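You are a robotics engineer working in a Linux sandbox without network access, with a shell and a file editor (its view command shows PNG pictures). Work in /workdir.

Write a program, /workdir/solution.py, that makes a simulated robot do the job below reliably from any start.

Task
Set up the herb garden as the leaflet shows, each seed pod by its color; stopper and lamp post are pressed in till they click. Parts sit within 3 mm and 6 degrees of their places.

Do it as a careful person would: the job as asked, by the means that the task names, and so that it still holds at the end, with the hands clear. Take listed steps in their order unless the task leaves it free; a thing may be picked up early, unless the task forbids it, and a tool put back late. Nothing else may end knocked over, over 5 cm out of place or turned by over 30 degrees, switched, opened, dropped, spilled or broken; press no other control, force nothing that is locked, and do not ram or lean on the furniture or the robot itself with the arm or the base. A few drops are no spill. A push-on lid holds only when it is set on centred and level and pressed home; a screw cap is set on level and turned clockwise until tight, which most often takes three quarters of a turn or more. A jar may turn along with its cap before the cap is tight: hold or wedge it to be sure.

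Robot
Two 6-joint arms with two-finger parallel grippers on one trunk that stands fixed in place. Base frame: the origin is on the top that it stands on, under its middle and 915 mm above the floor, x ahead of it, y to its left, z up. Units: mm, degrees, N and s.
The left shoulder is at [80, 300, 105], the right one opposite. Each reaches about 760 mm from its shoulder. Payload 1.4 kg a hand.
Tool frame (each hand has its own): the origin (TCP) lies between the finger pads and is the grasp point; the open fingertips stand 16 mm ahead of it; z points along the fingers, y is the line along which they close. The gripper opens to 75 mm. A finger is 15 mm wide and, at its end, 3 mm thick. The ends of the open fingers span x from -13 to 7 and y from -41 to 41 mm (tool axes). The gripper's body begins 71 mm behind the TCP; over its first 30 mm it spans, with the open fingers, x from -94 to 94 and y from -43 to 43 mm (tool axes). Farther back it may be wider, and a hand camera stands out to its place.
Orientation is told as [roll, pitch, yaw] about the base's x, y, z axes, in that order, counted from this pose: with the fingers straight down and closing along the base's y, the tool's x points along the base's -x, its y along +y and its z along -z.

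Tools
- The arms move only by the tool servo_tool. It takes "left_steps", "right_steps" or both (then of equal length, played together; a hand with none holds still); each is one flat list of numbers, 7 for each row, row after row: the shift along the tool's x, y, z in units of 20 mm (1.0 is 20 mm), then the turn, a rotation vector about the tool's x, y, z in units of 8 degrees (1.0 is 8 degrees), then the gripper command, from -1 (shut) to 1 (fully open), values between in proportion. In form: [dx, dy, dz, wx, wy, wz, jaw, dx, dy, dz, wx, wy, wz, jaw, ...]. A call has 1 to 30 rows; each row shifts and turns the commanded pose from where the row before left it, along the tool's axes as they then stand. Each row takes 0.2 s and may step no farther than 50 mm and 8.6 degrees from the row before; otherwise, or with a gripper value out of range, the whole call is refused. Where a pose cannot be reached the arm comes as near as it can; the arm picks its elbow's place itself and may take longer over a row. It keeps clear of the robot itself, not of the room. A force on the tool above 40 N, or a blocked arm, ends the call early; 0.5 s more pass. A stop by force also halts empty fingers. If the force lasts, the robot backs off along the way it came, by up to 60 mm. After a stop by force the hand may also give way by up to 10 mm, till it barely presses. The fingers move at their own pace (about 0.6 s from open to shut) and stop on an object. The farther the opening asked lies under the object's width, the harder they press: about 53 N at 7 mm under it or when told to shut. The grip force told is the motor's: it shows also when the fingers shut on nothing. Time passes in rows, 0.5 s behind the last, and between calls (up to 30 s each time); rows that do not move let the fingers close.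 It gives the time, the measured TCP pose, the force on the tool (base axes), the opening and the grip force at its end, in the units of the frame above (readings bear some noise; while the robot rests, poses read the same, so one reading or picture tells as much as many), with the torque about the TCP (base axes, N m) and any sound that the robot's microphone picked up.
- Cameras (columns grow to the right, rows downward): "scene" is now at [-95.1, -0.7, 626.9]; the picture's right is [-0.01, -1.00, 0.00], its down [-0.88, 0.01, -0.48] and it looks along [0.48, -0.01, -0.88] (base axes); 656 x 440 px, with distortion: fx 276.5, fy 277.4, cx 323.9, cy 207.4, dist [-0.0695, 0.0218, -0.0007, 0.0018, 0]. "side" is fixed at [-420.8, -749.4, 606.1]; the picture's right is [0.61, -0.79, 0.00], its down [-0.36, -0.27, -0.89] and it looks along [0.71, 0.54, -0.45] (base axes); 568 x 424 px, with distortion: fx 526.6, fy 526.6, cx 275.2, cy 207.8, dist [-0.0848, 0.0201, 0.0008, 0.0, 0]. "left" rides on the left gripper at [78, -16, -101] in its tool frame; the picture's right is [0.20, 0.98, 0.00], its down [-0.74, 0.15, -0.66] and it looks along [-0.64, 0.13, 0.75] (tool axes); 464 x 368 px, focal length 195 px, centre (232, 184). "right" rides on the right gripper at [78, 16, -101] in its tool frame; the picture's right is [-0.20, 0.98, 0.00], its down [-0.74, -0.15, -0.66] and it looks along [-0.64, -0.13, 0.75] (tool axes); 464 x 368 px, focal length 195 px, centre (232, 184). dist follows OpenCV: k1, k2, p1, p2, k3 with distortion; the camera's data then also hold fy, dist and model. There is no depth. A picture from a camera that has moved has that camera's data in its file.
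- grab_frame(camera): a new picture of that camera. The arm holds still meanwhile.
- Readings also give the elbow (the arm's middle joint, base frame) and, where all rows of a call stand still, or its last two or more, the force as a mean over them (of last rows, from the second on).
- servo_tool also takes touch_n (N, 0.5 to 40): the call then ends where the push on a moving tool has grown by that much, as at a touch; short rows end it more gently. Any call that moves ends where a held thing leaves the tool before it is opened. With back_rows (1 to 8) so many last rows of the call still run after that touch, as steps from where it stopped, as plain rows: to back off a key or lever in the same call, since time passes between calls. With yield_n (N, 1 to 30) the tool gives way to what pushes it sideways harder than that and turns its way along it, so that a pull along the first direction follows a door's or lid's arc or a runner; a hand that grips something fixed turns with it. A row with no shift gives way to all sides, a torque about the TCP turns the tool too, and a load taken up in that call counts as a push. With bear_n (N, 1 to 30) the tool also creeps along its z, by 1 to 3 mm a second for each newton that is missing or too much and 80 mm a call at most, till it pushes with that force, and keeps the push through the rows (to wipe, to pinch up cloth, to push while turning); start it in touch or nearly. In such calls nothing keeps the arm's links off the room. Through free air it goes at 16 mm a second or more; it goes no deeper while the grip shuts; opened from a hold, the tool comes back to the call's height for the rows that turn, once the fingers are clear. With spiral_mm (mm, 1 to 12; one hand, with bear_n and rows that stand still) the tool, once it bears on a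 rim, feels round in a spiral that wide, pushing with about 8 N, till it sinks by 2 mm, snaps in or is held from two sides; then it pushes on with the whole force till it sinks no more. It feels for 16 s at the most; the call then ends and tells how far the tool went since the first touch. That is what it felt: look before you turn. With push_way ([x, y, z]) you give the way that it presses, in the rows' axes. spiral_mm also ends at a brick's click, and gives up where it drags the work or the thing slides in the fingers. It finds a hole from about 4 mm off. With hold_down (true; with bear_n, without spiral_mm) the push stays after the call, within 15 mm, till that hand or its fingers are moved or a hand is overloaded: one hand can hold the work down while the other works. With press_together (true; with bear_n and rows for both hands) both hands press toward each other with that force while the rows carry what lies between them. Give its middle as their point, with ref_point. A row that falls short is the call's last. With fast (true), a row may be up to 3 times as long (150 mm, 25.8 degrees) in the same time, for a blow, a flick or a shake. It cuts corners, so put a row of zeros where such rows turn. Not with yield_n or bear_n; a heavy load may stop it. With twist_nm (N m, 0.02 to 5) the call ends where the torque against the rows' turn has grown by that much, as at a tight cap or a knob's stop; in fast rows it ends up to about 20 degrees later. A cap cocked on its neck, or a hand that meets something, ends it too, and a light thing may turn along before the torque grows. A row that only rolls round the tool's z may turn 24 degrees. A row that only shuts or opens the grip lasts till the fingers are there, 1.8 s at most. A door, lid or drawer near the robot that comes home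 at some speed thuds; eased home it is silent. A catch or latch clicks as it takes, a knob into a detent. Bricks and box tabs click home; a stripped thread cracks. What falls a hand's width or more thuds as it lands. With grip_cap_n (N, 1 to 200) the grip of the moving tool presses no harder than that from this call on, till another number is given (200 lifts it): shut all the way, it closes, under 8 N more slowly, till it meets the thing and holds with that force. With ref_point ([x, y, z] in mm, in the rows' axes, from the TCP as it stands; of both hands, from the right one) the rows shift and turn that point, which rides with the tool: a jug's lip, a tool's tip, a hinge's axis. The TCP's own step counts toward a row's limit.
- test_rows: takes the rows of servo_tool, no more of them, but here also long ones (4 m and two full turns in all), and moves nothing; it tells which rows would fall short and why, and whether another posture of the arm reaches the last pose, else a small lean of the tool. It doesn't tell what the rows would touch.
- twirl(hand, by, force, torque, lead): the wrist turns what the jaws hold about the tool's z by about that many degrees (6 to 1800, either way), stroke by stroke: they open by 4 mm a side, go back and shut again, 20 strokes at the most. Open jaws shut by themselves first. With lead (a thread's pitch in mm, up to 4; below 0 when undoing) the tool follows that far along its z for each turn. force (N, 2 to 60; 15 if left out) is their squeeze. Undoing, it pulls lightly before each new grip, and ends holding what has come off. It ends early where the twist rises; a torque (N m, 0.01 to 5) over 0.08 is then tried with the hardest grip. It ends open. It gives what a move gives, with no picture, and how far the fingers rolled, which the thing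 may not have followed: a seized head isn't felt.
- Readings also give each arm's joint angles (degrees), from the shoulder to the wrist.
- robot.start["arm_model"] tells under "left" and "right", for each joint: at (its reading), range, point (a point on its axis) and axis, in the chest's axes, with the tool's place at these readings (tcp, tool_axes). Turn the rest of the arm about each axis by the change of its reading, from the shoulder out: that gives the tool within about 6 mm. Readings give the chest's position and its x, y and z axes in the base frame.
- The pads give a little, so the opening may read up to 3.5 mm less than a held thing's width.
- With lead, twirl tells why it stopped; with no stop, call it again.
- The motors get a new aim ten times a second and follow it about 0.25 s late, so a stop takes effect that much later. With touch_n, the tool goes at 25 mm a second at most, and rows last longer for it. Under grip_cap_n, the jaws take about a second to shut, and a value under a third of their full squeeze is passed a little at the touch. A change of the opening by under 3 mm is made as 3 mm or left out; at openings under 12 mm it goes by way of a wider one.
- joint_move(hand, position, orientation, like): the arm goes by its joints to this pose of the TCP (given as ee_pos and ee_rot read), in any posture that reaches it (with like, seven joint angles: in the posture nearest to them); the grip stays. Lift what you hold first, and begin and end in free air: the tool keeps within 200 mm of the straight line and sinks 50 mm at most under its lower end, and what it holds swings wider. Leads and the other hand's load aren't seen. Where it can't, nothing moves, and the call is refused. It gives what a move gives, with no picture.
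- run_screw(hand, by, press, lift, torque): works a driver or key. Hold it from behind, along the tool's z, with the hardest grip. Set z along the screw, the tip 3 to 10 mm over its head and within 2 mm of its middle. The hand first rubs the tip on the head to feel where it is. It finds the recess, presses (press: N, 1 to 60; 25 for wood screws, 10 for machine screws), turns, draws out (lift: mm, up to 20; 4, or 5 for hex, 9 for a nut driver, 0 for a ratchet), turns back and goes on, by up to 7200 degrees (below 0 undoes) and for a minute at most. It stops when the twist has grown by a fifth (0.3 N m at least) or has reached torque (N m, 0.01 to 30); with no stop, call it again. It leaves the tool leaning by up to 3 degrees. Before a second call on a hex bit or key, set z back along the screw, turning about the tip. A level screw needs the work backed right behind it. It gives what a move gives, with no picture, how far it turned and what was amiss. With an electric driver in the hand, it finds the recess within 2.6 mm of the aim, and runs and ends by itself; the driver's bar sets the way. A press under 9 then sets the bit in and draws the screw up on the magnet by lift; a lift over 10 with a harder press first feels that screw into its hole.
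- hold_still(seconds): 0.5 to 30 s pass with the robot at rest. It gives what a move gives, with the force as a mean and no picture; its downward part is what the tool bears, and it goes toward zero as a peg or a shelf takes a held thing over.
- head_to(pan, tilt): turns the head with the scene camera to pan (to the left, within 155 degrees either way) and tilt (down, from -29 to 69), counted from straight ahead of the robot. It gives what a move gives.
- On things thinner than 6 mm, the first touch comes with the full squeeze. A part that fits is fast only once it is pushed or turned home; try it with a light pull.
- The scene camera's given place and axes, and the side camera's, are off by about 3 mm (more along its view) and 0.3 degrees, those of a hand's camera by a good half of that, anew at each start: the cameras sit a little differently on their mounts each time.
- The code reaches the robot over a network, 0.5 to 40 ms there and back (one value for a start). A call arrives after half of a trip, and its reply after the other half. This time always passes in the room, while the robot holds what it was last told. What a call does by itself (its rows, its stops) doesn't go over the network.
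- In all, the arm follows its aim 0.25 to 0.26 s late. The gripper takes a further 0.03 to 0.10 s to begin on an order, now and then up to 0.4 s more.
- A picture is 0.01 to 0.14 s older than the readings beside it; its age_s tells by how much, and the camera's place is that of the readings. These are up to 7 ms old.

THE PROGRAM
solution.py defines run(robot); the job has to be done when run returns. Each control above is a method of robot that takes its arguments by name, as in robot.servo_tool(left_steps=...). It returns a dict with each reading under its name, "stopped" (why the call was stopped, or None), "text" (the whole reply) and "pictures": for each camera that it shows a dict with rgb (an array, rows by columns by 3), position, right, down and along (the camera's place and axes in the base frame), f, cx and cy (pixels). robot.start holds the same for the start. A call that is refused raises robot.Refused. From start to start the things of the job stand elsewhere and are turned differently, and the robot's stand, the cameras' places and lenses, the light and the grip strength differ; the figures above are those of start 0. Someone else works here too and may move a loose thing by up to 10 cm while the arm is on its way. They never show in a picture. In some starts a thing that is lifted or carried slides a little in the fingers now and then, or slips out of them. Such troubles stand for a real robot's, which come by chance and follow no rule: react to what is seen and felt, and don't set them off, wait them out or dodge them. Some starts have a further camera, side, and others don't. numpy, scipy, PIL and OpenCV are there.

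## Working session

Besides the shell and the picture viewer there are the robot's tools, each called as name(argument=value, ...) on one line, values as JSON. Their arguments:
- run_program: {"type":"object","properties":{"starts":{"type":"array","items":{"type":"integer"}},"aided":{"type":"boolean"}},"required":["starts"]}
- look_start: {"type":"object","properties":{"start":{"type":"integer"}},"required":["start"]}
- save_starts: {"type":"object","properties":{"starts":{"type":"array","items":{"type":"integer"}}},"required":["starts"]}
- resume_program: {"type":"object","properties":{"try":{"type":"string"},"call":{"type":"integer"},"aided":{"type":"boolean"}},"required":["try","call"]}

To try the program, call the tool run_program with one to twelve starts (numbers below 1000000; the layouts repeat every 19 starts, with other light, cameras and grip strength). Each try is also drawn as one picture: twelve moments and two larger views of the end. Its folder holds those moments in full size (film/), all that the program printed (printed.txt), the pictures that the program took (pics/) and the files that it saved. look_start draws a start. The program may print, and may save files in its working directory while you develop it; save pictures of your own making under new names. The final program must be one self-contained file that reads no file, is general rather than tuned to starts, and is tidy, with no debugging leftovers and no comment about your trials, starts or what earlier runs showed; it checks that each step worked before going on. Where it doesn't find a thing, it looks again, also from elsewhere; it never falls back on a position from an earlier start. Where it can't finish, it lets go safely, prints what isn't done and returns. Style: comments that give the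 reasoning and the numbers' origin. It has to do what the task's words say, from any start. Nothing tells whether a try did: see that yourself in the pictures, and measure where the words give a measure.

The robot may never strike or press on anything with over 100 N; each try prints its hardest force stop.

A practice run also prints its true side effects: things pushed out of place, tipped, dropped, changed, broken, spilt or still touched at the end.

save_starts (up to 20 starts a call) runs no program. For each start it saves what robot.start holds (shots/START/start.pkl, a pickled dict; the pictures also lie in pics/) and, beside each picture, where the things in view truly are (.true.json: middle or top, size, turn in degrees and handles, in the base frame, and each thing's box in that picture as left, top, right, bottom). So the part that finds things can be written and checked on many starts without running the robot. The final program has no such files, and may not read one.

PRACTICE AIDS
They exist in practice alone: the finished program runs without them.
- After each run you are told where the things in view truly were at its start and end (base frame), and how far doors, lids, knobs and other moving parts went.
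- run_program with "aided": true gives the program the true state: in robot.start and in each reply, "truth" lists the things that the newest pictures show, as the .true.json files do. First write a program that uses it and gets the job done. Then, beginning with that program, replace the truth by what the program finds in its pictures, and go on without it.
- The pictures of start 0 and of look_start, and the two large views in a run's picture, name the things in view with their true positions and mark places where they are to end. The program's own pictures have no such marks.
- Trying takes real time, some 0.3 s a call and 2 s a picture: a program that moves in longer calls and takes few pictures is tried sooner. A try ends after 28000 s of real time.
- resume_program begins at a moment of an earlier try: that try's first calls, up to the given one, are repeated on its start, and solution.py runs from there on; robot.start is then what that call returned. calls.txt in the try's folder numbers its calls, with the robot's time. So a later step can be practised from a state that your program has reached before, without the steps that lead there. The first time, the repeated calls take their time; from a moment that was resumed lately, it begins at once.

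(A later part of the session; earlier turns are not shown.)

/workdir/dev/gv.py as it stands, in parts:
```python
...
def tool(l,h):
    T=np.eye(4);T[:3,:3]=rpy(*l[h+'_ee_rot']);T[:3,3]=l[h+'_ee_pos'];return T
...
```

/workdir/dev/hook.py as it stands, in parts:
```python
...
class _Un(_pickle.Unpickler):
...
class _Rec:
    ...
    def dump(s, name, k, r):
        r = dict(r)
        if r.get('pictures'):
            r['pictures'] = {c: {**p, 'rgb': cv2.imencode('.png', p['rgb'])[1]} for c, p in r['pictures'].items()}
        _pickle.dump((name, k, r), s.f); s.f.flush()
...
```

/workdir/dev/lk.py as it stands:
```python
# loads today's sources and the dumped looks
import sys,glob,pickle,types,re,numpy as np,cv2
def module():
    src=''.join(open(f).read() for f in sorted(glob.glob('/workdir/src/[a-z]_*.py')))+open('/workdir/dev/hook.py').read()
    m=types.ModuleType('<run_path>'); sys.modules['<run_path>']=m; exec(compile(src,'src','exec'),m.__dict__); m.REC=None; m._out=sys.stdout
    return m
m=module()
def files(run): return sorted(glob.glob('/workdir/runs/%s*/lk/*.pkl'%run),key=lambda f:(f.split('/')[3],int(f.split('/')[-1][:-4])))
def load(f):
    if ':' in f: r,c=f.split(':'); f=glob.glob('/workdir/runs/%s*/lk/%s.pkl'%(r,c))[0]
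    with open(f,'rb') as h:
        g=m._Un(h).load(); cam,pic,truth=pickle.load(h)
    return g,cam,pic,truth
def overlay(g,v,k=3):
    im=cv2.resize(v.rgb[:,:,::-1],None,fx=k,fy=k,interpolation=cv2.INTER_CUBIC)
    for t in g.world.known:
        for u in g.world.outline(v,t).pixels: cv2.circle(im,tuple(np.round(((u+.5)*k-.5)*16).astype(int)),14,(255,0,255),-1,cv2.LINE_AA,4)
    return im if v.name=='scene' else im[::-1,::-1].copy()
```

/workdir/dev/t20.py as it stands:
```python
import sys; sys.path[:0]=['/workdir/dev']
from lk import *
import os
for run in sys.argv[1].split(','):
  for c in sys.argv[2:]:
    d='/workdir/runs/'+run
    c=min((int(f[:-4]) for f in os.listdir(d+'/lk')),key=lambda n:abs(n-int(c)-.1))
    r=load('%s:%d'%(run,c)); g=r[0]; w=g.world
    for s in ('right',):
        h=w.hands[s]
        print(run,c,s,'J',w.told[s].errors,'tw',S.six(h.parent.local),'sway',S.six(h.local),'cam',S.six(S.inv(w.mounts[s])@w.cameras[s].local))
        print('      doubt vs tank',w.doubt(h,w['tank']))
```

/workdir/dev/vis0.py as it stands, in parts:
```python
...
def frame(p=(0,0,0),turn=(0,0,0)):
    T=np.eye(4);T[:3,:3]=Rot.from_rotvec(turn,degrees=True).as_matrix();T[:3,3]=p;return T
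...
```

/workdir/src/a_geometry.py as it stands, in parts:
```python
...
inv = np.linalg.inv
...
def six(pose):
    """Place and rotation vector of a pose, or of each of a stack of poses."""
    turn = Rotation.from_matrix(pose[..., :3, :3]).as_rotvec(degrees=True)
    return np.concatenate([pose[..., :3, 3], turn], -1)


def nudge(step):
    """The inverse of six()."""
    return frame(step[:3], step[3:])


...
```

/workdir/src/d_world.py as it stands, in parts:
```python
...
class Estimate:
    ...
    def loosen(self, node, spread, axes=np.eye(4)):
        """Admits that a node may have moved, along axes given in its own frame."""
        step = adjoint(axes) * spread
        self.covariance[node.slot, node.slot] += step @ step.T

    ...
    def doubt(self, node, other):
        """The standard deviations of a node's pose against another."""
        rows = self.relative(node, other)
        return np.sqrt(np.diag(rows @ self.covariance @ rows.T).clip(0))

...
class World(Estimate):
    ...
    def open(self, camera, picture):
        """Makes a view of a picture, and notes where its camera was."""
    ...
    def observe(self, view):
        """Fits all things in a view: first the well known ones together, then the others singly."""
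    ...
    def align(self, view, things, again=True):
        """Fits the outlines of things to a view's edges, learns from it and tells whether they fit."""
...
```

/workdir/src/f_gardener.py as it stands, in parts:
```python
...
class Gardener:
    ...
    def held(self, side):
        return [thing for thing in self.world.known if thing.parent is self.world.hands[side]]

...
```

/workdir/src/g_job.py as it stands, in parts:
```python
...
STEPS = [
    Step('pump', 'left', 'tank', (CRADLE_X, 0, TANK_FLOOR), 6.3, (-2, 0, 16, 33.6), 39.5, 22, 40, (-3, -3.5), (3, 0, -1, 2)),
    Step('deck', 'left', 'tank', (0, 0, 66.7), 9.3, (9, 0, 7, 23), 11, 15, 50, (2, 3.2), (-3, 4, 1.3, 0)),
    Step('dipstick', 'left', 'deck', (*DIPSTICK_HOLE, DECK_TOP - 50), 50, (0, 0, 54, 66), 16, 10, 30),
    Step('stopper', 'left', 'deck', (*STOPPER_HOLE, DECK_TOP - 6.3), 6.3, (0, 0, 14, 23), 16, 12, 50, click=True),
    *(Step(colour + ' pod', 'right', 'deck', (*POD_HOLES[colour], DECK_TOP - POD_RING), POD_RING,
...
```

```bash
cd /workdir; sed -i 's/S\.six/m.six/g; s/S\.inv/m.inv/g' dev/t20.py; python dev/t20.py 028_start3 139 141 145 150 159 161 186 188 200 284 2>&1 | tail -30; sed -n 1,22p runs/028_start3/out.txt | cut -c1-120
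```

```text
028_start3 115 right J [0. 0. 0. 0. 0. 0.] tw [0. 0. 0. 0. 0. 0.] sway [0. 0. 0. 0. 0. 0.] cam [-0. -0.  0.  0.  0.  0.]
      doubt vs tank [7.8 7.8 6.9 2.2 2.4 2.6]
028_start3 115 right J [0. 0. 0. 0. 0. 0.] tw [0. 0. 0. 0. 0. 0.] sway [0. 0. 0. 0. 0. 0.] cam [-0. -0.  0.  0.  0.  0.]
      doubt vs tank [7.8 7.8 6.9 2.2 2.4 2.6]
028_start3 115 right J [0. 0. 0. 0. 0. 0.] tw [0. 0. 0. 0. 0. 0.] sway [0. 0. 0. 0. 0. 0.] cam [-0. -0.  0.  0.  0.  0.]
      doubt vs tank [7.8 7.8 6.9 2.2 2.4 2.6]
028_start3 115 right J [0. 0. 0. 0. 0. 0.] tw [0. 0. 0. 0. 0. 0.] sway [0. 0. 0. 0. 0. 0.] cam [-0. -0.  0.  0.  0.  0.]
      doubt vs tank [7.8 7.8 6.9 2.2 2.4 2.6]
028_start3 115 right J [0. 0. 0. 0. 0. 0.] tw [0. 0. 0. 0. 0. 0.] sway [0. 0. 0. 0. 0. 0.] cam [-0. -0.  0.  0.  0.  0.]
      doubt vs tank [7.8 7.8 6.9 2.2 2.4 2.6]
028_start3 115 right J [0. 0. 0. 0. 0. 0.] tw [0. 0. 0. 0. 0. 0.] sway [0. 0. 0. 0. 0. 0.] cam [-0. -0.  0.  0.  0.  0.]
      doubt vs tank [7.8 7.8 6.9 2.2 2.4 2.6]
028_start3 115 right J [0. 0. 0. 0. 0. 0.] tw [0. 0. 0. 0. 0. 0.] sway [0. 0. 0. 0. 0. 0.] cam [-0. -0.  0.  0.  0.  0.]
      doubt vs tank [7.8 7.8 6.9 2.2 2.4 2.6]
028_start3 115 right J [0. 0. 0. 0. 0. 0.] tw [0. 0. 0. 0. 0. 0.] sway [0. 0. 0. 0. 0. 0.] cam [-0. -0.  0.  0.  0.  0.]
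      doubt vs tank [7.8 7.8 6.9 2.2 2.4 2.6]
028_start3 115 right J [0. 0. 0. 0. 0. 0.] tw [0. 0. 0. 0. 0. 0.] sway [0. 0. 0. 0. 0. 0.] cam [-0. -0.  0.  0.  0.  0.]
      doubt vs tank [7.8 7.8 6.9 2.2 2.4 2.6]
028_start3 115 right J [0. 0. 0. 0. 0. 0.] tw [0. 0. 0. 0. 0. 0.] sway [0. 0. 0. 0. 0. 0.] cam [-0. -0.  0.  0.  0.  0.]
      doubt vs tank [7.8 7.8 6.9 2.2 2.4 2.6]
   travel left [360. 300. 300.] room 18 at 0 [-1.1  1.2 -3.8 -0.3 -0.4 -0.1]
   travel right [ 173.5 -577.7  300. ] room 18 at 0 [ 0.3  3.   0.2 -1.1  0.2 -0. ]
   look 9 scene  | all 0.00
   spot tank 0.73 [312.4  37.4   0.    0.    0.   10. ]
   spot mat 0.79 [265.7 358.9   0.    0.    0.   -3.8]
   spot deck 0.80 [228.8 360.4   9.    0.    0.   -4. ]
   spot pump 0.81 [334.6 253.9   9.    0.    0.   -6.7]
   spot stopper 0.92 [341.5 328.4   9.    0.    0.    0. ]
   look 11 scene  | all 0.61
   spot board 0.83 [ 351.  -428.1    0.     0.     0.     2.8]
   spot hood 0.95 [ 359.6 -428.5    9.     0.     0.     2.3]
   spot green pod 0.88 [ 245.7 -433.1    9.     0.     0.     0. ]
   spot red pod 0.78 [ 251.5 -553.9    9.     0.     0.     0. ]
   spot yellow pod 0.78 [ 240.2 -313.     9.     0.     0.     0. ]
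   spot purple pod 0.88 [ 243.5 -373.8    9.     0.     0.     0. ]
   spot blue pod 0.88 [ 248.8 -494.3    9.     0.     0.     0. ]
   spot dome 1.19 [ 303.  -310.3    9.     0.     0.     0. ]
   spot dome 1.15 [ 309.2 -431.4    9.     0.     0.     0. ]
   spot dome 1.13 [ 306.1 -371.3    9.     0.     0.     0. ]
   spot dome 1.07 [ 311.6 -491.     9.     0.     0.     0. ]
   spot dome 0.81 [ 314.7 -552.4    9.     0.     0.     0. ]
## call 12 t 49
```

```bash
cd /workdir; for d in runs/028*; do echo $d $(ls $d/lk | wc -l) $(ls $d/ov | wc -l) $(ls $d/state* | wc -l) $(ls $d/lk | sed 's/.pkl//' | sort -n | tail -1); done; ls runs/028_start3; du -sh runs; df -h /workdir /tmp | cat
```

```text
runs/028_start1 37 167 15 120
runs/028_start12 37 212 16 118
runs/028_start13 31 181 15 125
runs/028_start2 39 185 15 133
runs/028_start3 32 143 16 115
runs/028_start5 42 173 15 131
runs/028_start6 34 179 16 111
runs/028_start7 36 155 16 121
runs/028_start8 24 26 2 108
runs/028_start9 31 168 15 115
calls.txt
lk
out.txt
ov
printed.txt
solution.py
state_107.pkl
state_12.pkl
state_135.pkl
state_197.pkl
state_225.pkl
state_249.pkl
state_282.pkl
state_322.pkl
state_361.pkl
state_38.pkl
state_400.pkl
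state_439.pkl
state_478.pkl
state_517.pkl
state_550.pkl
state_79.pkl
1.7G	runs
Filesystem      Size  Used Avail Use% Mounted on
/dev/vda        252G  3.3G   78G   4% /
/dev/vda        252G  3.3G   78G   4% /
```

```bash
cd /workdir; du -sh runs/028_start3/* | sort -h | tail -4; ls -la runs/028_start3/lk | head -5; ls -la runs/028_start3/ov | head -5; cat > dev/t20.py <<'E'
import sys; sys.path[:0]=['/workdir/dev']
from lk import *
import os
for run in sys.argv[1].split(','):
  d='/workdir/runs/'+run
  cs=sorted(int(f[6:-4]) for f in os.listdir(d) if f.startswith('state_'))
  for c in cs:
    g=m._Un(open('%s/state_%d.pkl'%(d,c),'rb')).load(); w=g.world
    for s in sys.argv[2:]:
        h=w.hands[s]
        if abs(w.told[s].errors).max()>0: print(run[4:],c,s[0],'J',w.told[s].errors,'tw',m.six(h.parent.local),'sw',m.six(h.local),'cam',m.six(m.inv(w.mounts[s])@w.cameras[s].local))
E
python dev/t20.py 028_start3 right 2>&1 | sed 's/  */ /g'| head -8;  python dev/t20.py 028_start7,028_start9,028_start1,028_start2,028_start5,028_start6,028_start12,028_start13 left right | sed 's/  */ /g' | awk '{k=$1" "$3; a[k]=$0} END{for(k in a) print a[k]}' | sort
```

```text
260K	runs/028_start3/state_550.pkl
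260K	runs/028_start3/state_79.pkl
24M	runs/028_start3/lk
39M	runs/028_start3/ov
total 24456
drwxr-xr-x 2 agent agent   4096 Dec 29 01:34 .
drwxr-xr-x 4 agent agent   4096 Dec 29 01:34 ..
-rw-r--r-- 1 agent agent 780373 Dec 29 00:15 103.pkl
-rw-r--r-- 1 agent agent 780366 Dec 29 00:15 107.pkl
total 39828
drwxr-xr-x 2 agent agent   4096 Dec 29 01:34 .
drwxr-xr-x 4 agent agent   4096 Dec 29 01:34 ..
-rw-r--r-- 1 agent agent 267127 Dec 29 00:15 103.jpg
-rw-r--r-- 1 agent agent 286908 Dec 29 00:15 107.jpg
start3 197 r J [-0.3 0.8 0. 4.7 2.2 -1.3] tw [-10.2 -1.3 3.9 0.3 -0.4 -1.7] sw [-1.3 -0.3 -1.7 0.4 -0.5 -0.4] cam [ 0.9 1.9 5.4 -0.1 0. 0. ]
start3 225 r J [-0.2 0.7 0. 5. 2.5 -1.2] tw [-10.5 1.4 4.6 0.1 -0.5 -1.5] sw [-0.1 6.9 -1.8 0.1 -0.2 0. ] cam [ 1. 1.8 5. -0.1 -0.1 0. ]
start3 249 r J [-0. 0.7 -0. 5.2 2.6 -1.3] tw [-11. 1.1 5. -0. -0.6 -1.3] sw [-0.3 1.1 -1.9 0.1 -0.5 -0.3] cam [ 1.1 1.8 5.3 -0.1 -0.1 0. ]
start3 282 r J [ 0.1 0.6 0.1 5.3 2.7 -1.4] tw [-11.1 1.2 5.1 -0.1 -0.7 -1.2] sw [-0.8 0.5 -0.5 0. -0.2 -0.2] cam [ 1.3 1.9 6.2 -0.1 -0.1 0. ]
start3 322 r J [ 0.1 0.6 -0. 5.3 2.7 -1.3] tw [-11.1 0.6 5.3 -0.1 -0.7 -1.1] sw [-1.9 -2.2 0.4 0.1 -0.2 0. ] cam [ 1.3 1.9 6.3 -0.1 -0.1 0. ]
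start3 361 r J [ 0.1 0.6 -0.1 5.3 2.7 -1.3] tw [-11.1 1. 5.3 -0.1 -0.7 -1.1] sw [-1.7 1.8 -0.6 -0.2 -0.2 -0. ] cam [ 1.3 1.9 6.3 -0.1 -0.1 0. ]
start3 400 r J [ 0.1 0.7 -0.2 5.3 2.7 -1.3] tw [-10.7 1.7 5.3 -0.1 -0.7 -1.1] sw [-0.6 4.3 -0.7 -0.4 0. -0. ] cam [ 1.3 1.8 6.2 -0.1 -0.1 0. ]
start3 439 r J [ 0. 0.7 -0.1 5.3 2.6 -1.3] tw [-10.3 2.4 4.9 -0.2 -0.6 -1.1] sw [ 1.2 7.1 -0.7 -0.4 0.2 0.2] cam [ 1.4 1.7 5.9 -0.1 -0.1 0.1]
start1 387 l J [ 0.7 -0.1 -0.2 -4.3 -0.4 -1.8] tw [ 9.3 2.9 -3.8 0.1 -0.5 1.1] sw [ 1. -1.6 0.5 -0.1 -0.1 -0. ] cam [ 0.7 -1.1 -7. 0.1 -0. 0.1]
start1 387 r J [ 0.5 -0.1 0.2 -1. 2.8 1.1] tw [-0.7 2.5 0.1 0.2 -0.2 1. ] sw [-0.9 1.6 0.2 0. 0.2 0.1] cam [-1.3 0.5 -0.5 -0. -0.1 -0. ]
start12 582 l J [-0.5 0.6 0. 2.8 -0.3 -0.9] tw [-5. 0.9 3.4 -0.1 -0.5 1.7] sw [ 1. 0. -0.3 0. -0.1 -0.2] cam [-1.7 1.5 1.4 -0.2 0. 0.2]
start12 582 r J [-0.4 0.2 -0.2 1.1 -1.4 -0.1] tw [ 1.5 -0.1 -0.7 0.2 -0.2 -0. ] sw [-0.8 3.3 -0.3 -0.4 -0.2 0.2] cam [-0.3 -0. -0.9 -0. -0.2 0.1]
start13 417 l J [ 0.2 0.2 -0.1 0.1 0.7 -0.5] tw [ 2.8 -1.5 -1.4 -0.2 -1. 0.3] sw [ 0.1 -0. 0.4 -0.2 0. 0. ] cam [-0.3 -0.4 -2.3 0. -0.1 0.1]
start13 417 r J [-0.2 0.3 0.2 3. 0.4 -2. ] tw [-3. -1.3 1.9 0.4 0.2 -2.8] sw [ 5.2 -4.4 -1.7 0.2 0.4 0. ] cam [-0.2 1.3 -1.8 -0.1 -0.3 0.2]
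start2 440 l J [-1.4 0.7 -0.4 -1.2 -3.5 -0.6] tw [ 1.6 3.3 -0.3 -0.4 -0.6 -0.4] sw [0.5 0.4 0.4 0.1 0. 0.1] cam [-0.1 -1.2 -3. 0.1 -0. 0. ]
start2 440 r J [-0.1 0.5 -0.3 -2.8 -1.7 0.3] tw [ 0.6 0.3 1.6 0.3 -0.5 0.2] sw [-0.4 2.7 -0.3 0.2 0.2 -0.2] cam [-2.6 0.3 -6.2 0. 0.2 -0.1]
start5 393 l J [-0.4 0.5 -0.1 0.4 -0.7 2.3] tw [ 0.4 1.3 -0.1 -0.1 -0.6 -4.4] sw [ 0.7 0.9 0.2 -0.1 -0. -0. ] cam [ 0.5 0.4 -1.1 -0. -0. 0.2]
start5 393 r J [-0.3 0.9 -0.2 0.2 -0.1 -0. ] tw [-0.5 1.9 -1.4 0.4 -0.6 -0.5] sw [ 1.3 0.2 -0.8 0.5 0.3 0. ] cam [-1.4 0.5 -0.6 -0. -0.1 0. ]
start6 482 l J [-1. 0.1 0.5 -0. -0.8 -0.3] tw [ 1.6 0.1 -1.3 -0.5 0. 0.7] sw [-0.4 -0.9 0.6 -0. 0.2 0.1] cam [ 0.3 1.9 1.6 -0. -0.2 0.1]
start6 482 r J [ 0.2 1. -0.5 -0.3 0.6 -0.3] tw [-0.8 1.5 -1. 0.5 -0.7 -1.2] sw [-0.4 -0.5 0.1 0.1 0.1 -0. ] cam [ 0.2 0.1 -0.9 -0. 0.1 0.1]
start7 419 l J [-0.6 0.8 -0.3 1.3 -0.5 -0. ] tw [-3.7 -1. 0.1 -0.5 -0.4 1. ] sw [ 1.4 -0.6 0.4 -0.4 0.1 -0.1] cam [ 0.1 1. 2.5 -0. -0.1 -0. ]
start7 419 r J [ 0.2 0.4 -0.3 0.1 1.4 -0.4] tw [ 2.1 0.3 0.3 0.2 -0.3 -0.9] sw [-0.1 0. -0.2 0.1 0.1 -0. ] cam [-0.3 -0.3 -3.5 0. 0. 0.1]
start9 386 l J [-0.4 0.7 -0.3 1.3 0.1 -0.1] tw [-0.9 -0.4 -0.2 -0.1 -0.3 0.1] sw [ 0.2 0.5 -0.2 -0.3 0.1 0. ] cam [ 0.3 0.3 -0. -0. -0.1 0. ]
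start9 386 r J [-0.4 0.2 -0.4 0.2 -1.5 -0.8] tw [ 0.1 -1.2 -0.1 0.2 -0.1 -0.7] sw [ 0.6 -0.8 -0.2 -0. 0.1 -0.1] cam [-1.2 0.7 -4.1 -0. -0.1 0.1]
```

```bash
cd /workdir; cat > dev/t21.py <<'E'
import sys; sys.path[:0]=['/workdir/dev']
from lk import *
import os
for run in sys.argv[1].split(','):
  d='/workdir/runs/'+run
  cs=sorted(int(f[6:-4]) for f in os.listdir(d) if f.startswith('state_'))
  for s in ('left','right'):
    E=[]
    for c in cs[1:]:
        g=m._Un(open('%s/state_%d.pkl'%(d,c),'rb')).load(); w=g.world
        n=len(g.done)
        if m.STEPS[n-1].side!=s: continue
        h=w.hands[s]; E.append(m.six(m.inv(g.arms[s].pose)@h.pose))
    E=np.array(E); print(run[4:],s[0],len(E),'mean',E.mean(0),'sd',E.std(0))
  if run.endswith('3'): print(g.arms['left'].pivots, g.arms['left'].tool[:3,3])
E
python dev/t21.py 028_start3,028_start7,028_start9,028_start1,028_start2,028_start5,028_start6,028_start12,028_start13 | sed 's/  */ /g'
```

```text
start3 l 5 mean [ 1.9 6. 4.7 -1.6 0.8 3.4] sd [2.6 1.1 1.7 0.4 1. 0.6]
start3 r 10 mean [ 7. -8.2 4. 3.3 3.7 -2.9] sd [ 7.9 10.3 1.9 2.2 2.3 1. ]
[[ 60. 300. 64.2]
 [ 80. 299.8 105.1]
 [190.7 298.9 344.8]
 [442.9 296.8 348.9]
 [482.1 296.5 274.7]
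 [442.4 296.5 239.6]] [397.7 295.1 108.9]
start7 l 5 mean [ 1. 3.8 3.5 -1.2 1.3 0.9] sd [1.5 1.6 1.5 0.6 0.5 0.2]
start7 r 10 mean [ 0.9 -1.8 0.7 1.6 -0.5 -1.6] sd [0.7 1.9 0.8 0.3 0.8 0.1]
start9 l 4 mean [ 2. 3.7 2.6 -1.6 1. 0.1] sd [2.8 1.5 1.9 0.2 1. 0.3]
start9 r 10 mean [ 0.5 -0.9 -1.7 -1. 0.4 -1.3] sd [0.7 1.2 0.9 0.2 0.4 0.1]
start1 l 4 mean [ -2.4 -12.6 -3.2 2. -4.2 2.9] sd [7.2 2.4 2.5 1.9 0.9 0.7]
start1 r 10 mean [-5.7 1. 1.1 2.3 -1.9 1.7] sd [0.4 1.9 0.4 0.7 0.9 0.1]
start2 l 4 mean [ 0.3 -3.3 2.7 2.6 0. -0.8] sd [2.6 0.8 0.8 0.2 1.2 0.1]
start2 r 10 mean [-6.6 9.8 2.2 -1.7 -2.1 0.9] sd [5.5 1.6 2.8 0.7 0.9 0.4]
start5 l 4 mean [ 4.5 1.1 1.9 -0.2 0.4 -6.9] sd [1.1 1.5 0.5 0.3 0.2 0.2]
start5 r 10 mean [-0.2 0. 3. 1.1 0.3 -0.6] sd [1.3 2.1 0.9 0.3 0.4 0.2]
start6 l 5 mean [ 2.3 5.1 1.6 -0.5 0.7 0.2] sd [1.9 1.1 1.2 0.3 0.2 0.2]
start6 r 10 mean [-3.1 2.1 3.8 1.2 -0.6 -2. ] sd [2. 2.5 1.1 0.4 0.6 0.1]
start12 l 5 mean [ 2.1 13. 5.3 -2.1 2.3 2.7] sd [4. 1.7 1.6 1. 0.9 0.6]
start12 r 10 mean [ 4.2 -0.3 -0.6 -0.5 1.1 -0. ] sd [1.6 2.4 0.8 0.7 0.5 0.3]
start13 l 4 mean [ 2.5 0.6 0. -1. -1. 0.6] sd [0.9 0.5 1. 0.4 0.6 0.1]
start13 r 10 mean [ 10.1 -13.2 -0.3 1.7 3.1 -5. ] sd [5.1 2.2 1.8 1.4 1. 0.6]
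[[ 60.1 300.1 64. ]
 [ 80.1 299.9 104.9]
 [192.3 298.9 343.9]
 [444.4 296.6 352.8]
 [483. 296.2 278.4]
 [443.1 296.2 243.5]] [397.5 294.4 113.1]
```

```bash
cd /workdir; cat > dev/t22.py <<'E'
import sys; sys.path[:0]=['/workdir/dev']
from lk import *
import io
m._out=io.StringIO()
D={}
for run in sys.argv[1].split(','):
  R=[]
  for f in files(run+'/'[:0]):
    if f.split('/')[3]!=run: continue
    g,cam,pic,truth=load(f); w=g.world
    if cam=='scene': continue
    v=w.open(cam,pic); w.observe(v)
    things=[t for t in w.known if t.parent not in w.hands.values()]
    w.loosen(w.hands[cam],np.array([5,5,5,2,2,2.]))
    if not w.align(v,things): continue
    big=max(((t,c) for t,(s,c) in v.fits.items() if t in things),key=lambda x:x[1])[0]
    R.append(dict(n=int(f.split('/')[-1][:-4]),cam=cam,q=g.arms[cam].joints.copy(),pose=w.cameras[cam].pose,sd=w.doubt(w.cameras[cam],big),big=big.name,bigpose=big.pose,mount=w.mounts[cam],truth=truth,held=bool(g.held(cam))))
  a=g.arms['left']
  D[run]=(R,{s:{k:getattr(g.arms[s],k) for k in ('zero','axes','pivots','tool','twists')} for s in g.arms})
  print(run,len(R))
pickle.dump(D,open('/workdir/dev/cal2.pkl','wb'))
E
time python dev/t22.py 028_start1,028_start12,028_start2,028_start3,028_start5,028_start7
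```

```text
028_start1 37
028_start12 37
028_start2 39
028_start3 32
028_start5 42
028_start7 36
real	2m32.666s
user	4m21.416s
sys	0m2.619s
```

```bash
cd /workdir; cat > dev/t23.py <<'E'
import sys; sys.path[:0]=['/workdir/dev']
from lk import *
from scipy.optimize import least_squares
np.set_printoptions(precision=1,suppress=True,linewidth=200)
D=pickle.load(open('/workdir/dev/cal2.pkl','rb'))
def fk(A,q,bend=None):
    ang=np.radians(q-A['zero'])[:,None,None]; T=np.eye(4)+np.sin(ang)*A['twists']+(1-np.cos(ang))*(A['twists']@A['twists'])
    P=np.eye(4)
    for i in range(6):
        if bend is not None and i in bend: c=m.frame(A['pivots'][i]); P=P@c@m.nudge(bend[i])@m.inv(c)
        P=P@T[i]
    return P@A['tool']
models={
 'joints+cam':([2,2,2,4,4,4]+[1.6,1.6,2.5,.2,.2,.2],lambda A,r,x:fk(A,r['q']+x[:6])@r['mount']@m.nudge(x[6:12])),
 'joints+twist':([2,2,2,4,4,4]+[4,4,4,3,3,3],lambda A,r,x:fk(A,r['q']+x[:6])@m.nudge(x[6:12])@r['mount']),
 'joints+bend6':([2,2,2,4,4,4]+[1.6,1.6,2.5,.2,.2,.2]+[8,8,8,3,3,3],lambda A,r,x:fk(A,r['q']+x[:6],{5:x[12:18]})@r['mount']@m.nudge(x[6:12])),
 'all':([2,2,2,4,4,4]+[4,4,4,3,3,3]+[8,8,8,3,3,3]+[3,3,3,.5,.5,.5],lambda A,r,x:fk(A,r['q']+x[:6],{5:x[12:18],0:x[18:24]})@m.nudge(x[6:12])@r['mount']),
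}
for run,(R,AA) in D.items():
  A=AA['left']; R=[r for r in R if r['cam']=='left']
  print(run,len(R),'j6 range',min(r['q'][5] for r in R).round(),max(r['q'][5] for r in R).round())
  for name,(sd,f) in models.items():
    sd=np.array(sd,float)
    def res(x): return np.concatenate([m.six(m.inv(f(A,r,x))@r['pose'])/np.hypot(r['sd'],[1,1,1,.3,.3,.3]) for r in R]+[x/sd])
    s=least_squares(res,0*sd,loss='soft_l1')
    E=np.array([m.six(m.inv(f(A,r,s.x))@r['pose']) for r in R])
    print('  %-13s cost %4.0f'%(name,s.cost),'rms',np.sqrt((E**2).mean(0)),s.x)
E
time python dev/t23.py | sed 's/  */ /g'
```

```text
028_start1 37 j6 range -8.0 53.0
 joints+cam cost 227 rms [7.2 2.2 2. 0.3 0.2 0.3] [ 0.9 0. 0.5 -5.4 -0.2 -2.6 7. -3.4 -19.4 -0.2 0. -0. ]
 joints+twist cost 220 rms [7.2 2.2 2.1 0.3 0.2 0.3] [ 0.9 0.1 0.2 -5. -0.3 -2.7 16.6 3.9 -11.6 -0. -0.2 -0.2]
 joints+bend6 cost 216 rms [6.6 1.9 2.1 0.3 0.2 0.3] [ 1.8 -0.3 1.1 -5.9 0.2 -1.2 5.8 -2.4 -21.4 -0.3 0.1 -0. 1.3 6.1 -3.1 -0.3 0.5 -0.6]
 all cost 52 rms [1. 1.2 1.1 0.3 0.1 0.1] [ 0.4 0.9 0. -5.9 -0.3 -1.8 0.2 1.3 -1. 0. 0.5 0.4 -1.5 0.6 4.2 -0.2 0.5 -1. -20.5 0.3 -1.1 -0.1 -1.1 -0. ]
028_start12 37 j6 range -14.0 63.0
 joints+cam cost 119 rms [2.1 2. 0.8 0.3 0.4 0.4] [-1. 0.4 -0.8 3.8 0. -3. -4.3 0. 11.2 -0.4 -0. 0. ]
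 joints+twist cost 114 rms [2.1 2. 0.8 0.3 0.4 0.4] [-1. 0.4 -0.8 3.9 -0. -1.4 -9. -1.9 7.9 -0.1 -0.5 1.6]
 joints+bend6 cost 104 rms [1.9 1.6 0.8 0.3 0.4 0.4] [-1.7 0.2 -0.7 4.7 -0.2 -2.3 -2.7 1.1 7.9 -0.3 -0.2 -0. 4.1 -4.8 -4.1 0.2 -0.8 -1.2]
 all cost 46 rms [0.9 1.2 0.9 0.3 0.2 0.1] [-0.5 0.9 0.6 2.5 -0.1 -0.9 -1.3 -1.4 0.8 -0.4 0.6 1.1 0.7 0.3 -3.3 -0.1 -0.4 -0.5 10.1 1.2 0.6 -0.2 -1.4 0. ]
028_start2 39 j6 range -32.0 51.0
 joints+cam cost 127 rms [2.9 1.5 1.4 0.4 0.2 0.2] [-1. 0.6 -0.3 -1.1 -3.3 -0.2 3.7 -3.5 -4.7 -0.6 0.1 -0. ]
 joints+twist cost 122 rms [2.9 1.5 1.4 0.4 0.2 0.2] [-1. 0.7 -0.4 -1. -3.4 -0.7 5.5 2.5 -1.6 -0.2 -0.6 -0.6]
 joints+bend6 cost 117 rms [2.4 1.5 1.4 0.4 0.2 0.2] [ 0. 1. -0.5 -1.1 -1.8 0.4 2.3 -1.1 -3.3 -0.5 0.2 0.1 -3.7 4.5 0.1 -1.4 -0.2 0.3]
 all cost 72 rms [2. 1.1 1.1 0.3 0.2 0.1] [-0.9 0.7 0.4 -1.9 -2.4 0.3 1.4 -1.5 -0.2 -0.1 0.1 0.5 0. 0.3 0.7 -1.3 -0. 0.2 -3. 5.7 0.2 0.3 -0.9 0.1]
028_start3 32 j6 range -21.0 58.0
 joints+cam cost 78 rms [1.9 1.6 0.9 0.4 0.3 0.2] [-0. 0.6 -0.8 2.2 0.8 -3.1 -4.5 -3.5 7.7 -0.2 -0.2 -0. ]
 joints+twist cost 73 rms [1.9 1.6 0.8 0.4 0.3 0.2] [-0. 0.6 -1. 2.4 0.8 -1.2 -3.5 -3.1 8.4 0.2 -0.3 2. ]
 joints+bend6 cost 63 rms [1.5 1.4 0.7 0.4 0.2 0.2] [-0.7 0.2 -0.7 3.4 0.3 -2.4 -3.2 -0.2 0.3 -0.1 -0.3 -0.1 5.5 -3.7 -9.1 0.4 -0.9 -1.2]
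 all cost 40 rms [0.9 1.3 0.8 0.4 0.2 0.1] [ 0.4 0.6 0.1 2.4 0.5 -0.8 2.5 -2.3 1.3 0.1 0.2 1.5 1.9 1.1 -6.5 0.2 -0.7 -0.4 8. -0.1 1.9 0.1 -0.8 -0. ]
028_start5 42 j6 range -22.0 45.0
 joints+cam cost 143 rms [2.1 1.9 1.3 0.4 0.3 0.3] [-0.1 0.8 -1. 1.2 -0.3 6.9 7.3 -2.8 -0.8 -0.6 -0. -0.1]
 joints+twist cost 136 rms [2.1 1.9 1.3 0.4 0.3 0.3] [-0.1 0.9 -1.1 1.3 -0.3 2.8 3.2 3.5 0.6 -0. -0.7 -4.1]
 joints+bend6 cost 131 rms [1.8 1.9 1.2 0.4 0.3 0.4] [ 0.7 0.8 -0.9 1.3 0.1 5.4 4.9 -1. -1.9 -0.7 0.1 0. -1.1 6.5 -2.2 -0.4 -0.2 2.3]
 all cost 63 rms [1.3 1.2 1. 0.3 0.1 0.1] [-0.5 0.8 0.5 -0.1 -0.7 3.6 1.6 -0.7 0.2 -0.3 0.4 -1.3 1. 0.6 -0.9 -0.4 -0.3 1.7 -0.8 6.3 1.3 0.1 -1.2 0. ]
028_start7 36 j6 range -24.0 49.0
 joints+cam cost 88 rms [1.7 1.5 1. 0.4 0.2 0.3] [-0.4 1. -1. 2. -0. -1. -4.1 0.1 5.5 -0.6 -0.1 0. ]
 joints+twist cost 83 rms [1.7 1.6 1. 0.4 0.2 0.3] [-0.5 1. -1. 2.1 -0.1 -0.1 -5.8 -2.6 3.1 -0.1 -0.7 1. ]
 joints+bend6 cost 72 rms [1.2 1.5 0.9 0.4 0.2 0.3] [-1.3 0.6 -0.6 2.1 -0.3 -1.2 -2.2 0.5 1.8 -0.6 -0.2 -0.1 4.1 -5.8 -3.5 0.2 -0.1 -0.7]
 all cost 38 rms [0.9 1.1 0.7 0.3 0.1 0.1] [-0.3 1.1 -0.1 1.4 -0.1 -0.3 0.9 -0.7 1. -0. 0.1 0.5 0.5 -0.2 -4.2 -0.1 0.1 -0.2 7.3 -2.1 2.3 -0. -1.2 0. ]
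real	0m17.472s
user	0m17.521s
sys	0m0.064s
```

```bash
cd /workdir; python - <<'E'
import re
s=open('dev/t23.py').read()
i=s.index('models={');j=s.index('for run,(R,AA)')
s=s[:i]+'''models={
 'base+cam':([2,2,2,4,4,4]+[1.6,1.6,2.5,.2,.2,.2]+[20,20,20,.01,.01,.01],lambda A,r,x:fk(A,r['q']+x[:6],{0:x[12:18]})@r['mount']@m.nudge(x[6:12])),
 'baser+cam':([2,2,2,4,4,4]+[1.6,1.6,2.5,.2,.2,.2]+[20,20,20,1,1,.01],lambda A,r,x:fk(A,r['q']+x[:6],{0:x[12:18]})@r['mount']@m.nudge(x[6:12])),
 'baser+tw':([2,2,2,4,4,4]+[3,3,3,1,1,1]+[20,20,20,1,1,.01],lambda A,r,x:fk(A,r['q']+x[:6],{0:x[12:18]})@m.nudge(x[6:12])@r['mount']),
}
'''+s[j:]
s=s.replace(",s.x)",",s.x)\n    if name=='base+cam':\n      for q in ([0,25,76,79,89,0],): print('      tcp shift by joints',(fk(A,np.array(q)+s.x[:6])-fk(A,np.array(q,float)))[:3,3])")
open('dev/t24.py','w').write(s)
E
python dev/t24.py | sed 's/  */ /g'
```

```text
  File "/workdir/dev/t24.py", line 26
    if name=='base+cam':
                       ^
SyntaxError: invalid syntax
```

```bash
cd /workdir; python - <<'E'
s=open('dev/t24.py').read()
a="""for r in R])
    print("""
s=s.replace("""m.six(m.inv(f(A,r,s.x)\n""","XX")
import re
i=s.index("    E=np.array(")
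s=s[:i]+'''    E=np.array([m.six(m.inv(f(A,r,s.x))@r['pose']) for r in R])
    print('  %-13s cost %4.0f'%(name,s.cost),'rms',np.sqrt((E**2).mean(0)),s.x)
    if name=='base+cam':
      q=np.array([0,25,76,79,89,0.]); print('      tcp shift by joints',(fk(A,q+s.x[:6])-fk(A,q))[:3,3])
'''
open('dev/t24.py','w').write(s)
E
python dev/t24.py | sed 's/  */ /g'
```

```text
028_start1 37 j6 range -8.0 53.0
 base+cam cost 65 rms [1.1 1.2 1.2 0.3 0.2 0.3] [ 0.3 0.5 -0.3 -4.9 -0.3 -3.1 1. 1.4 -1.4 -0.2 -0.1 -0.2 -23.1 0.5 3.1 0. -0. -0. ]
 tcp shift by joints [22.3 -0.3 -4.6]
 baser+cam cost 49 rms [1. 1.2 1.1 0.3 0.1 0.1] [ 0.3 0.8 0. -5.4 -0.5 -3.2 0.9 1.9 -2.3 0.4 0. 0. -21.1 0.6 1.9 -0.1 -1. -0. ]
 baser+tw cost 47 rms [1. 1.2 1.1 0.3 0.1 0.1] [ 0.3 0.8 0. -5.4 -0.5 -3.1 0.4 1. -4.5 0. 0.5 0.1 -21. 0.5 -0.8 -0.1 -1.1 -0. ]
028_start12 37 j6 range -14.0 63.0
 base+cam cost 83 rms [1.1 1.6 0.8 0.4 0.4 0.4] [-0.4 0.5 -0. 3. 0.2 -2.4 -2.6 -0.6 5.2 -0.4 -0.1 0. 7. 0.9 1.2 0. -0. 0. ]
 tcp shift by joints [-12.4 4.9 -0.3]
 baser+cam cost 48 rms [0.9 1.3 0.9 0.3 0.2 0.1] [-0.5 1. 0.5 2.3 -0.1 -2.4 -2.8 -0.2 3.4 0.4 0.1 0.3 10.2 1.2 -0. -0.1 -1.3 0. ]
 baser+tw cost 44 rms [0.9 1.3 0.9 0.3 0.2 0.1] [-0.6 0.9 0.7 2.1 -0.2 -2.3 -1.4 -2.2 3.5 -0.3 0.6 0.3 10.4 1.4 0.3 -0.2 -1.4 0. ]
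028_start2 39 j6 range -32.0 51.0
 base+cam cost 89 rms [2. 1.3 1. 0.4 0.2 0.2] [-1. 0.7 -0. -1.6 -3.3 -0.2 -1.5 -0.7 -0.6 -0.5 0. 0.1 -5.5 4.9 0.9 0. -0. 0. ]
 tcp shift by joints [ 6.9 -3.4 -4.6]
 baser+cam cost 71 rms [2. 1.1 1. 0.3 0.2 0.1] [-1.1 0.7 0.3 -1.9 -3.7 -0.1 -1.6 -0.4 -1.3 0.1 0. 0.1 -3.6 5.8 0.5 0.3 -0.8 0. ]
 baser+tw cost 70 rms [1.9 1.1 1. 0.3 0.2 0.1] [-1.1 0.8 0.4 -2.1 -3.7 -0.1 1.2 -1.9 -0.2 -0.1 0.2 0.1 -3.5 6. 1.1 0.3 -0.9 0. ]
028_start3 32 j6 range -21.0 58.0
 base+cam cost 55 rms [0.9 1.6 0.7 0.4 0.3 0.2] [ 0.3 0.4 -0.2 2. 0.9 -2.7 -2.4 -5.5 3.9 -0.2 -0.2 -0.1 6.5 -0.3 1.5 0. -0. -0. ]
 tcp shift by joints [-7.2 2.8 0.1]
 baser+cam cost 44 rms [0.9 1.4 0.8 0.4 0.2 0.1] [ 0.3 0.6 0.1 1.7 0.7 -2.8 -2.6 -4.8 2.9 0.2 -0.1 -0. 8.2 -0.1 -0. 0. -0.8 -0. ]
 baser+tw cost 41 rms [0.9 1.4 0.8 0.4 0.2 0.1] [ 0.3 0.7 0.2 1.6 0.7 -2.5 2.1 -3.2 7.6 0.1 0.2 0.3 8.2 0.1 2.4 0. -0.8 -0. ]
028_start5 42 j6 range -22.0 45.0
 base+cam cost 96 rms [1.4 1.5 1. 0.3 0.3 0.3] [-0.6 0.9 -0.3 0.2 -0.6 6.5 -0.4 -0.7 0.8 -0.6 0. 0. -4.1 6.2 2.4 0. -0. 0. ]
 tcp shift by joints [ 0.7 -3.3 -3.7]
 baser+cam cost 62 rms [1.3 1.2 1. 0.3 0.1 0.1] [-0.7 0.9 0.4 -0.4 -1. 6.5 -0.3 -0.8 0.3 0.2 0.2 0.1 -1.2 6.6 1.9 0.1 -1.2 0. ]
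 baser+tw cost 61 rms [1.3 1.2 1. 0.3 0.1 0.1] [-0.7 0.9 0.6 -0.7 -1.1 6.3 1.4 -0.3 1.8 -0.3 0.4 -0.2 -1. 6.9 2.9 0.1 -1.2 0. ]
028_start7 36 j6 range -24.0 49.0
 base+cam cost 62 rms [0.9 1.5 0.7 0.4 0.2 0.3] [-0.2 0.8 -0.8 2.1 0.1 -0.9 -0.5 -2.2 2.9 -0.7 -0.1 -0.1 5.3 -2.9 0.7 0. -0. 0. ]
 tcp shift by joints [-5.5 2.3 0.4]
 baser+cam cost 37 rms [0.9 1.2 0.8 0.3 0.1 0.1] [-0.3 1.2 -0.3 1.5 -0.2 -0.9 -0.6 -2. 1.8 0.1 0. 0. 7.6 -2.6 -0.1 -0. -1.2 0. ]
 baser+tw cost 36 rms [0.9 1.2 0.7 0.3 0.1 0.1] [-0.3 1.2 -0.2 1.4 -0.2 -0.8 1.1 -0.8 4.8 -0.1 0.1 0.1 7.7 -2.2 2.6 -0.1 -1.3 0. ]
```

```bash
cd /workdir; python - <<'E'
s=open('dev/t24.py').read()
i=s.index('models={');j=s.index('for run,(R,AA)')
s=s[:i]+'''def rot(P,v,t):
    P=P.copy(); P[:3,:3]=m.frame(turn=v)[:3,:3]@P[:3,:3]; P[:3,3]+=t; return P
def grav(A,q,x):
    P=fk(A,q); r=np.hypot(*(P[:2,3]-A['pivots'][1,:2]))
    return np.array([0,x[0]*(r-300)/200,0,x[1]*(-P[0,2]),0,0])
models={
 'baser+cam':([1,1,1,4,4,4]+[1.6,1.6,2.5,.2,.2,.2]+[20,20,20,1,1,.01],lambda A,r,x:fk(A,r['q']+x[:6],{0:x[12:18]})@r['mount']@m.nudge(x[6:12])),
 'tcprot':([1,1,1,4,4,4]+[1.6,1.6,2.5,.2,.2,.2]+[20,20,20,1,1,1],lambda A,r,x:rot(fk(A,r['q']+x[:6]),x[15:18],x[12:15])@r['mount']@m.nudge(x[6:12])),
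 'tcprot+g':([1,1,1,4,4,4]+[1.6,1.6,2.5,.2,.2,.2]+[20,20,20,1,1,1,1,1],lambda A,r,x:rot(fk(A,r['q']+x[:6]+grav(A,r['q'],x[18:])),x[15:18],x[12:15])@r['mount']@m.nudge(x[6:12])),
 'baser+g':([1,1,1,4,4,4]+[1.6,1.6,2.5,.2,.2,.2]+[20,20,20,1,1,.01,1,1],lambda A,r,x:fk(A,r['q']+x[:6]+grav(A,r['q'],x[18:]),{0:x[12:18]})@r['mount']@m.nudge(x[6:12])),
}
'''+s[j:]
open('dev/t25.py','w').write(s)
E
python dev/t25.py | sed 's/  */ /g'
```

```text
028_start1 37 j6 range -8.0 53.0
 baser+cam cost 49 rms [1. 1.2 1.1 0.3 0.1 0.1] [ 0.3 0.8 0. -5.4 -0.5 -3.2 0.9 1.9 -2.3 0.4 0. 0. -21.1 0.6 1.8 -0.1 -1. -0. ]
 tcprot cost 53 rms [1.1 1.2 1.2 0.3 0.1 0.1] [ 0.3 0.6 -0.5 -4.7 -0.4 -2.9 0.8 2. -1.3 0.3 0.1 0. -22.2 0.3 4.2 -0.1 -0.9 -0.3]
 tcprot+g cost 52 rms [1.1 1.2 1.1 0.3 0.1 0.1] [ 0.3 0.6 -0.6 -4.8 -0.3 -2.7 0.7 1.2 -0.9 0.4 0.1 0. -22.2 0.3 4.5 -0.1 -0.9 -0.5 0.1 -0.8]
 baser+g cost 49 rms [1. 1.2 1.1 0.3 0.1 0.1] [ 0.3 0.8 -0. -5.4 -0.4 -3.2 0.8 1.3 -2. 0.4 0. -0. -21. 0.6 2.1 -0.2 -1. -0. 0.2 -0.5]
028_start12 37 j6 range -14.0 63.0
 baser+cam cost 48 rms [0.9 1.3 0.9 0.3 0.2 0.1] [-0.5 0.9 0.5 2.4 -0.1 -2.4 -2.7 -0.2 3.4 0.4 0.1 0.3 10.2 1.1 -0.2 -0.1 -1.3 0. ]
 tcprot cost 55 rms [1.1 1.7 0.7 0.3 0.2 0.1] [-0.5 0.8 -0.2 3.3 -0. -1.9 -2.3 0. 4.9 0.4 0.1 0.3 8.6 0.8 2.5 -0.1 -1.3 -0.5]
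 tcprot+g cost 55 rms [1. 1.7 0.7 0.3 0.2 0.1] [-0.5 0.8 -0.1 3.3 -0. -1.9 -2.3 0.1 4.8 0.3 0.1 0.3 8.6 0.8 2.7 -0.1 -1.3 -0.5 -0.1 0.1]
 baser+g cost 48 rms [0.9 1.3 0.9 0.3 0.2 0.1] [-0.5 1. 0.6 2.4 -0.1 -2.4 -2.7 -0. 3.3 0.4 0.2 0.3 10.1 1.2 -0.2 -0.1 -1.3 0. 0. 0.3]
028_start2 39 j6 range -32.0 51.0
 baser+cam cost 71 rms [2. 1.1 1.1 0.3 0.2 0.1] [-1.1 0.7 0.3 -1.9 -3.7 -0.1 -1.5 -0.4 -1.2 0.1 0. 0.1 -3.6 5.8 0.3 0.3 -0.8 0. ]
 tcprot cost 75 rms [2. 1.3 1. 0.3 0.2 0.1] [-1.1 0.9 -0.2 -1.4 -3.6 0.4 -1.3 -0.4 -0.7 0. 0.1 0.1 -4.8 5.5 2. 0.4 -0.9 -0.5]
 tcprot+g cost 73 rms [2. 1.2 1. 0.3 0.2 0.1] [-1. 0.7 -0.1 -1.4 -3.5 0.3 -1.3 -0.4 -0.6 0. 0. 0.1 -4.3 5.5 1.5 0.2 -0.8 -0.4 0.3 -0.1]
 baser+g cost 71 rms [2. 1.1 1. 0.3 0.2 0.1] [-1. 0.7 0.3 -1.8 -3.6 -0.1 -1.5 -0.4 -1.3 0.1 0. 0.1 -3.5 5.7 0.2 0.2 -0.8 0. 0.1 0.1]
028_start3 32 j6 range -21.0 58.0
 baser+cam cost 44 rms [0.9 1.4 0.8 0.4 0.2 0.1] [ 0.3 0.6 0. 1.7 0.7 -2.8 -2.6 -4.8 2.9 0.2 -0.1 -0. 8.1 -0.1 -0.1 0. -0.8 -0. ]
 tcprot cost 45 rms [0.9 1.6 0.7 0.4 0.2 0.1] [ 0.3 0.6 -0.4 2.2 0.7 -2.2 -2.4 -4.7 3.7 0.2 -0. 0. 7.2 -0.2 1.6 0.2 -0.8 -0.6]
 tcprot+g cost 45 rms [0.9 1.6 0.7 0.3 0.2 0.1] [ 0.3 0.5 -0.4 2.1 0.7 -2.1 -2.3 -5.4 4. 0.2 -0. 0. 7.3 -0.1 2.1 0.2 -0.8 -0.7 0.1 -0.4]
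 baser+g cost 44 rms [0.9 1.4 0.8 0.3 0.2 0.1] [ 0.4 0.6 0. 1.7 0.9 -2.8 -2.7 -5.1 3. 0.2 -0.1 0. 8.5 -0.2 0.1 -0.1 -0.8 -0. 0.3 -0.2]
028_start5 42 j6 range -22.0 45.0
 baser+cam cost 63 rms [1.3 1.2 1. 0.3 0.1 0.1] [-0.7 0.9 0.4 -0.4 -1. 6.5 -0.2 -0.7 0.3 0.2 0.2 0.1 -1.2 6.6 1.7 0.1 -1.2 0. ]
 tcprot cost 67 rms [1.4 1.5 0.9 0.3 0.1 0.1] [-0.6 1. -0.3 0.2 -0.9 7. -0.2 -0.4 0.7 0.2 0.1 0.1 -2.7 6.7 4.5 0.3 -1.2 -0.5]
 tcprot+g cost 66 rms [1.3 1.5 0.9 0.3 0.1 0.1] [-0.6 0.9 -0.3 0.2 -0.9 7. -0.3 -0.4 1. 0.2 0.1 0.1 -2.6 6.8 4.1 0.2 -1.1 -0.5 0.2 -0.5]
 baser+g cost 62 rms [1.3 1.2 1. 0.3 0.1 0.1] [-0.6 0.9 0.4 -0.4 -0.9 6.5 -0.3 -0.7 0.4 0.2 0.2 0.1 -1.2 6.5 1.5 0. -1.1 0. 0.1 -0.2]
028_start7 36 j6 range -24.0 49.0
 baser+cam cost 37 rms [0.9 1.2 0.8 0.3 0.1 0.1] [-0.3 1.2 -0.3 1.5 -0.2 -0.9 -0.6 -2. 1.9 0.1 0. 0. 7.6 -2.6 -0. -0. -1.2 0. ]
 tcprot cost 40 rms [0.9 1.5 0.6 0.3 0.1 0.1] [-0.3 1. -1. 2.3 -0.3 -0.7 -0.4 -1.5 2.7 0.1 -0. -0. 6.5 -2.4 2.3 0.2 -1.3 -0.1]
 tcprot+g cost 39 rms [0.9 1.5 0.6 0.3 0.1 0.1] [-0.3 1. -0.9 2.3 -0.3 -0.8 -0.4 -1.2 2.6 0.1 -0. 0. 6.6 -2.5 2.1 0.2 -1.3 0. 0. 0.2]
 baser+g cost 36 rms [0.9 1.2 0.7 0.3 0.1 0.1] [-0.3 1.1 -0.2 1.6 -0.1 -0.9 -0.7 -1.5 1.6 0.1 0. 0.1 7.7 -2.7 -0.5 -0.2 -1.2 0. 0.2 0.5]
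```

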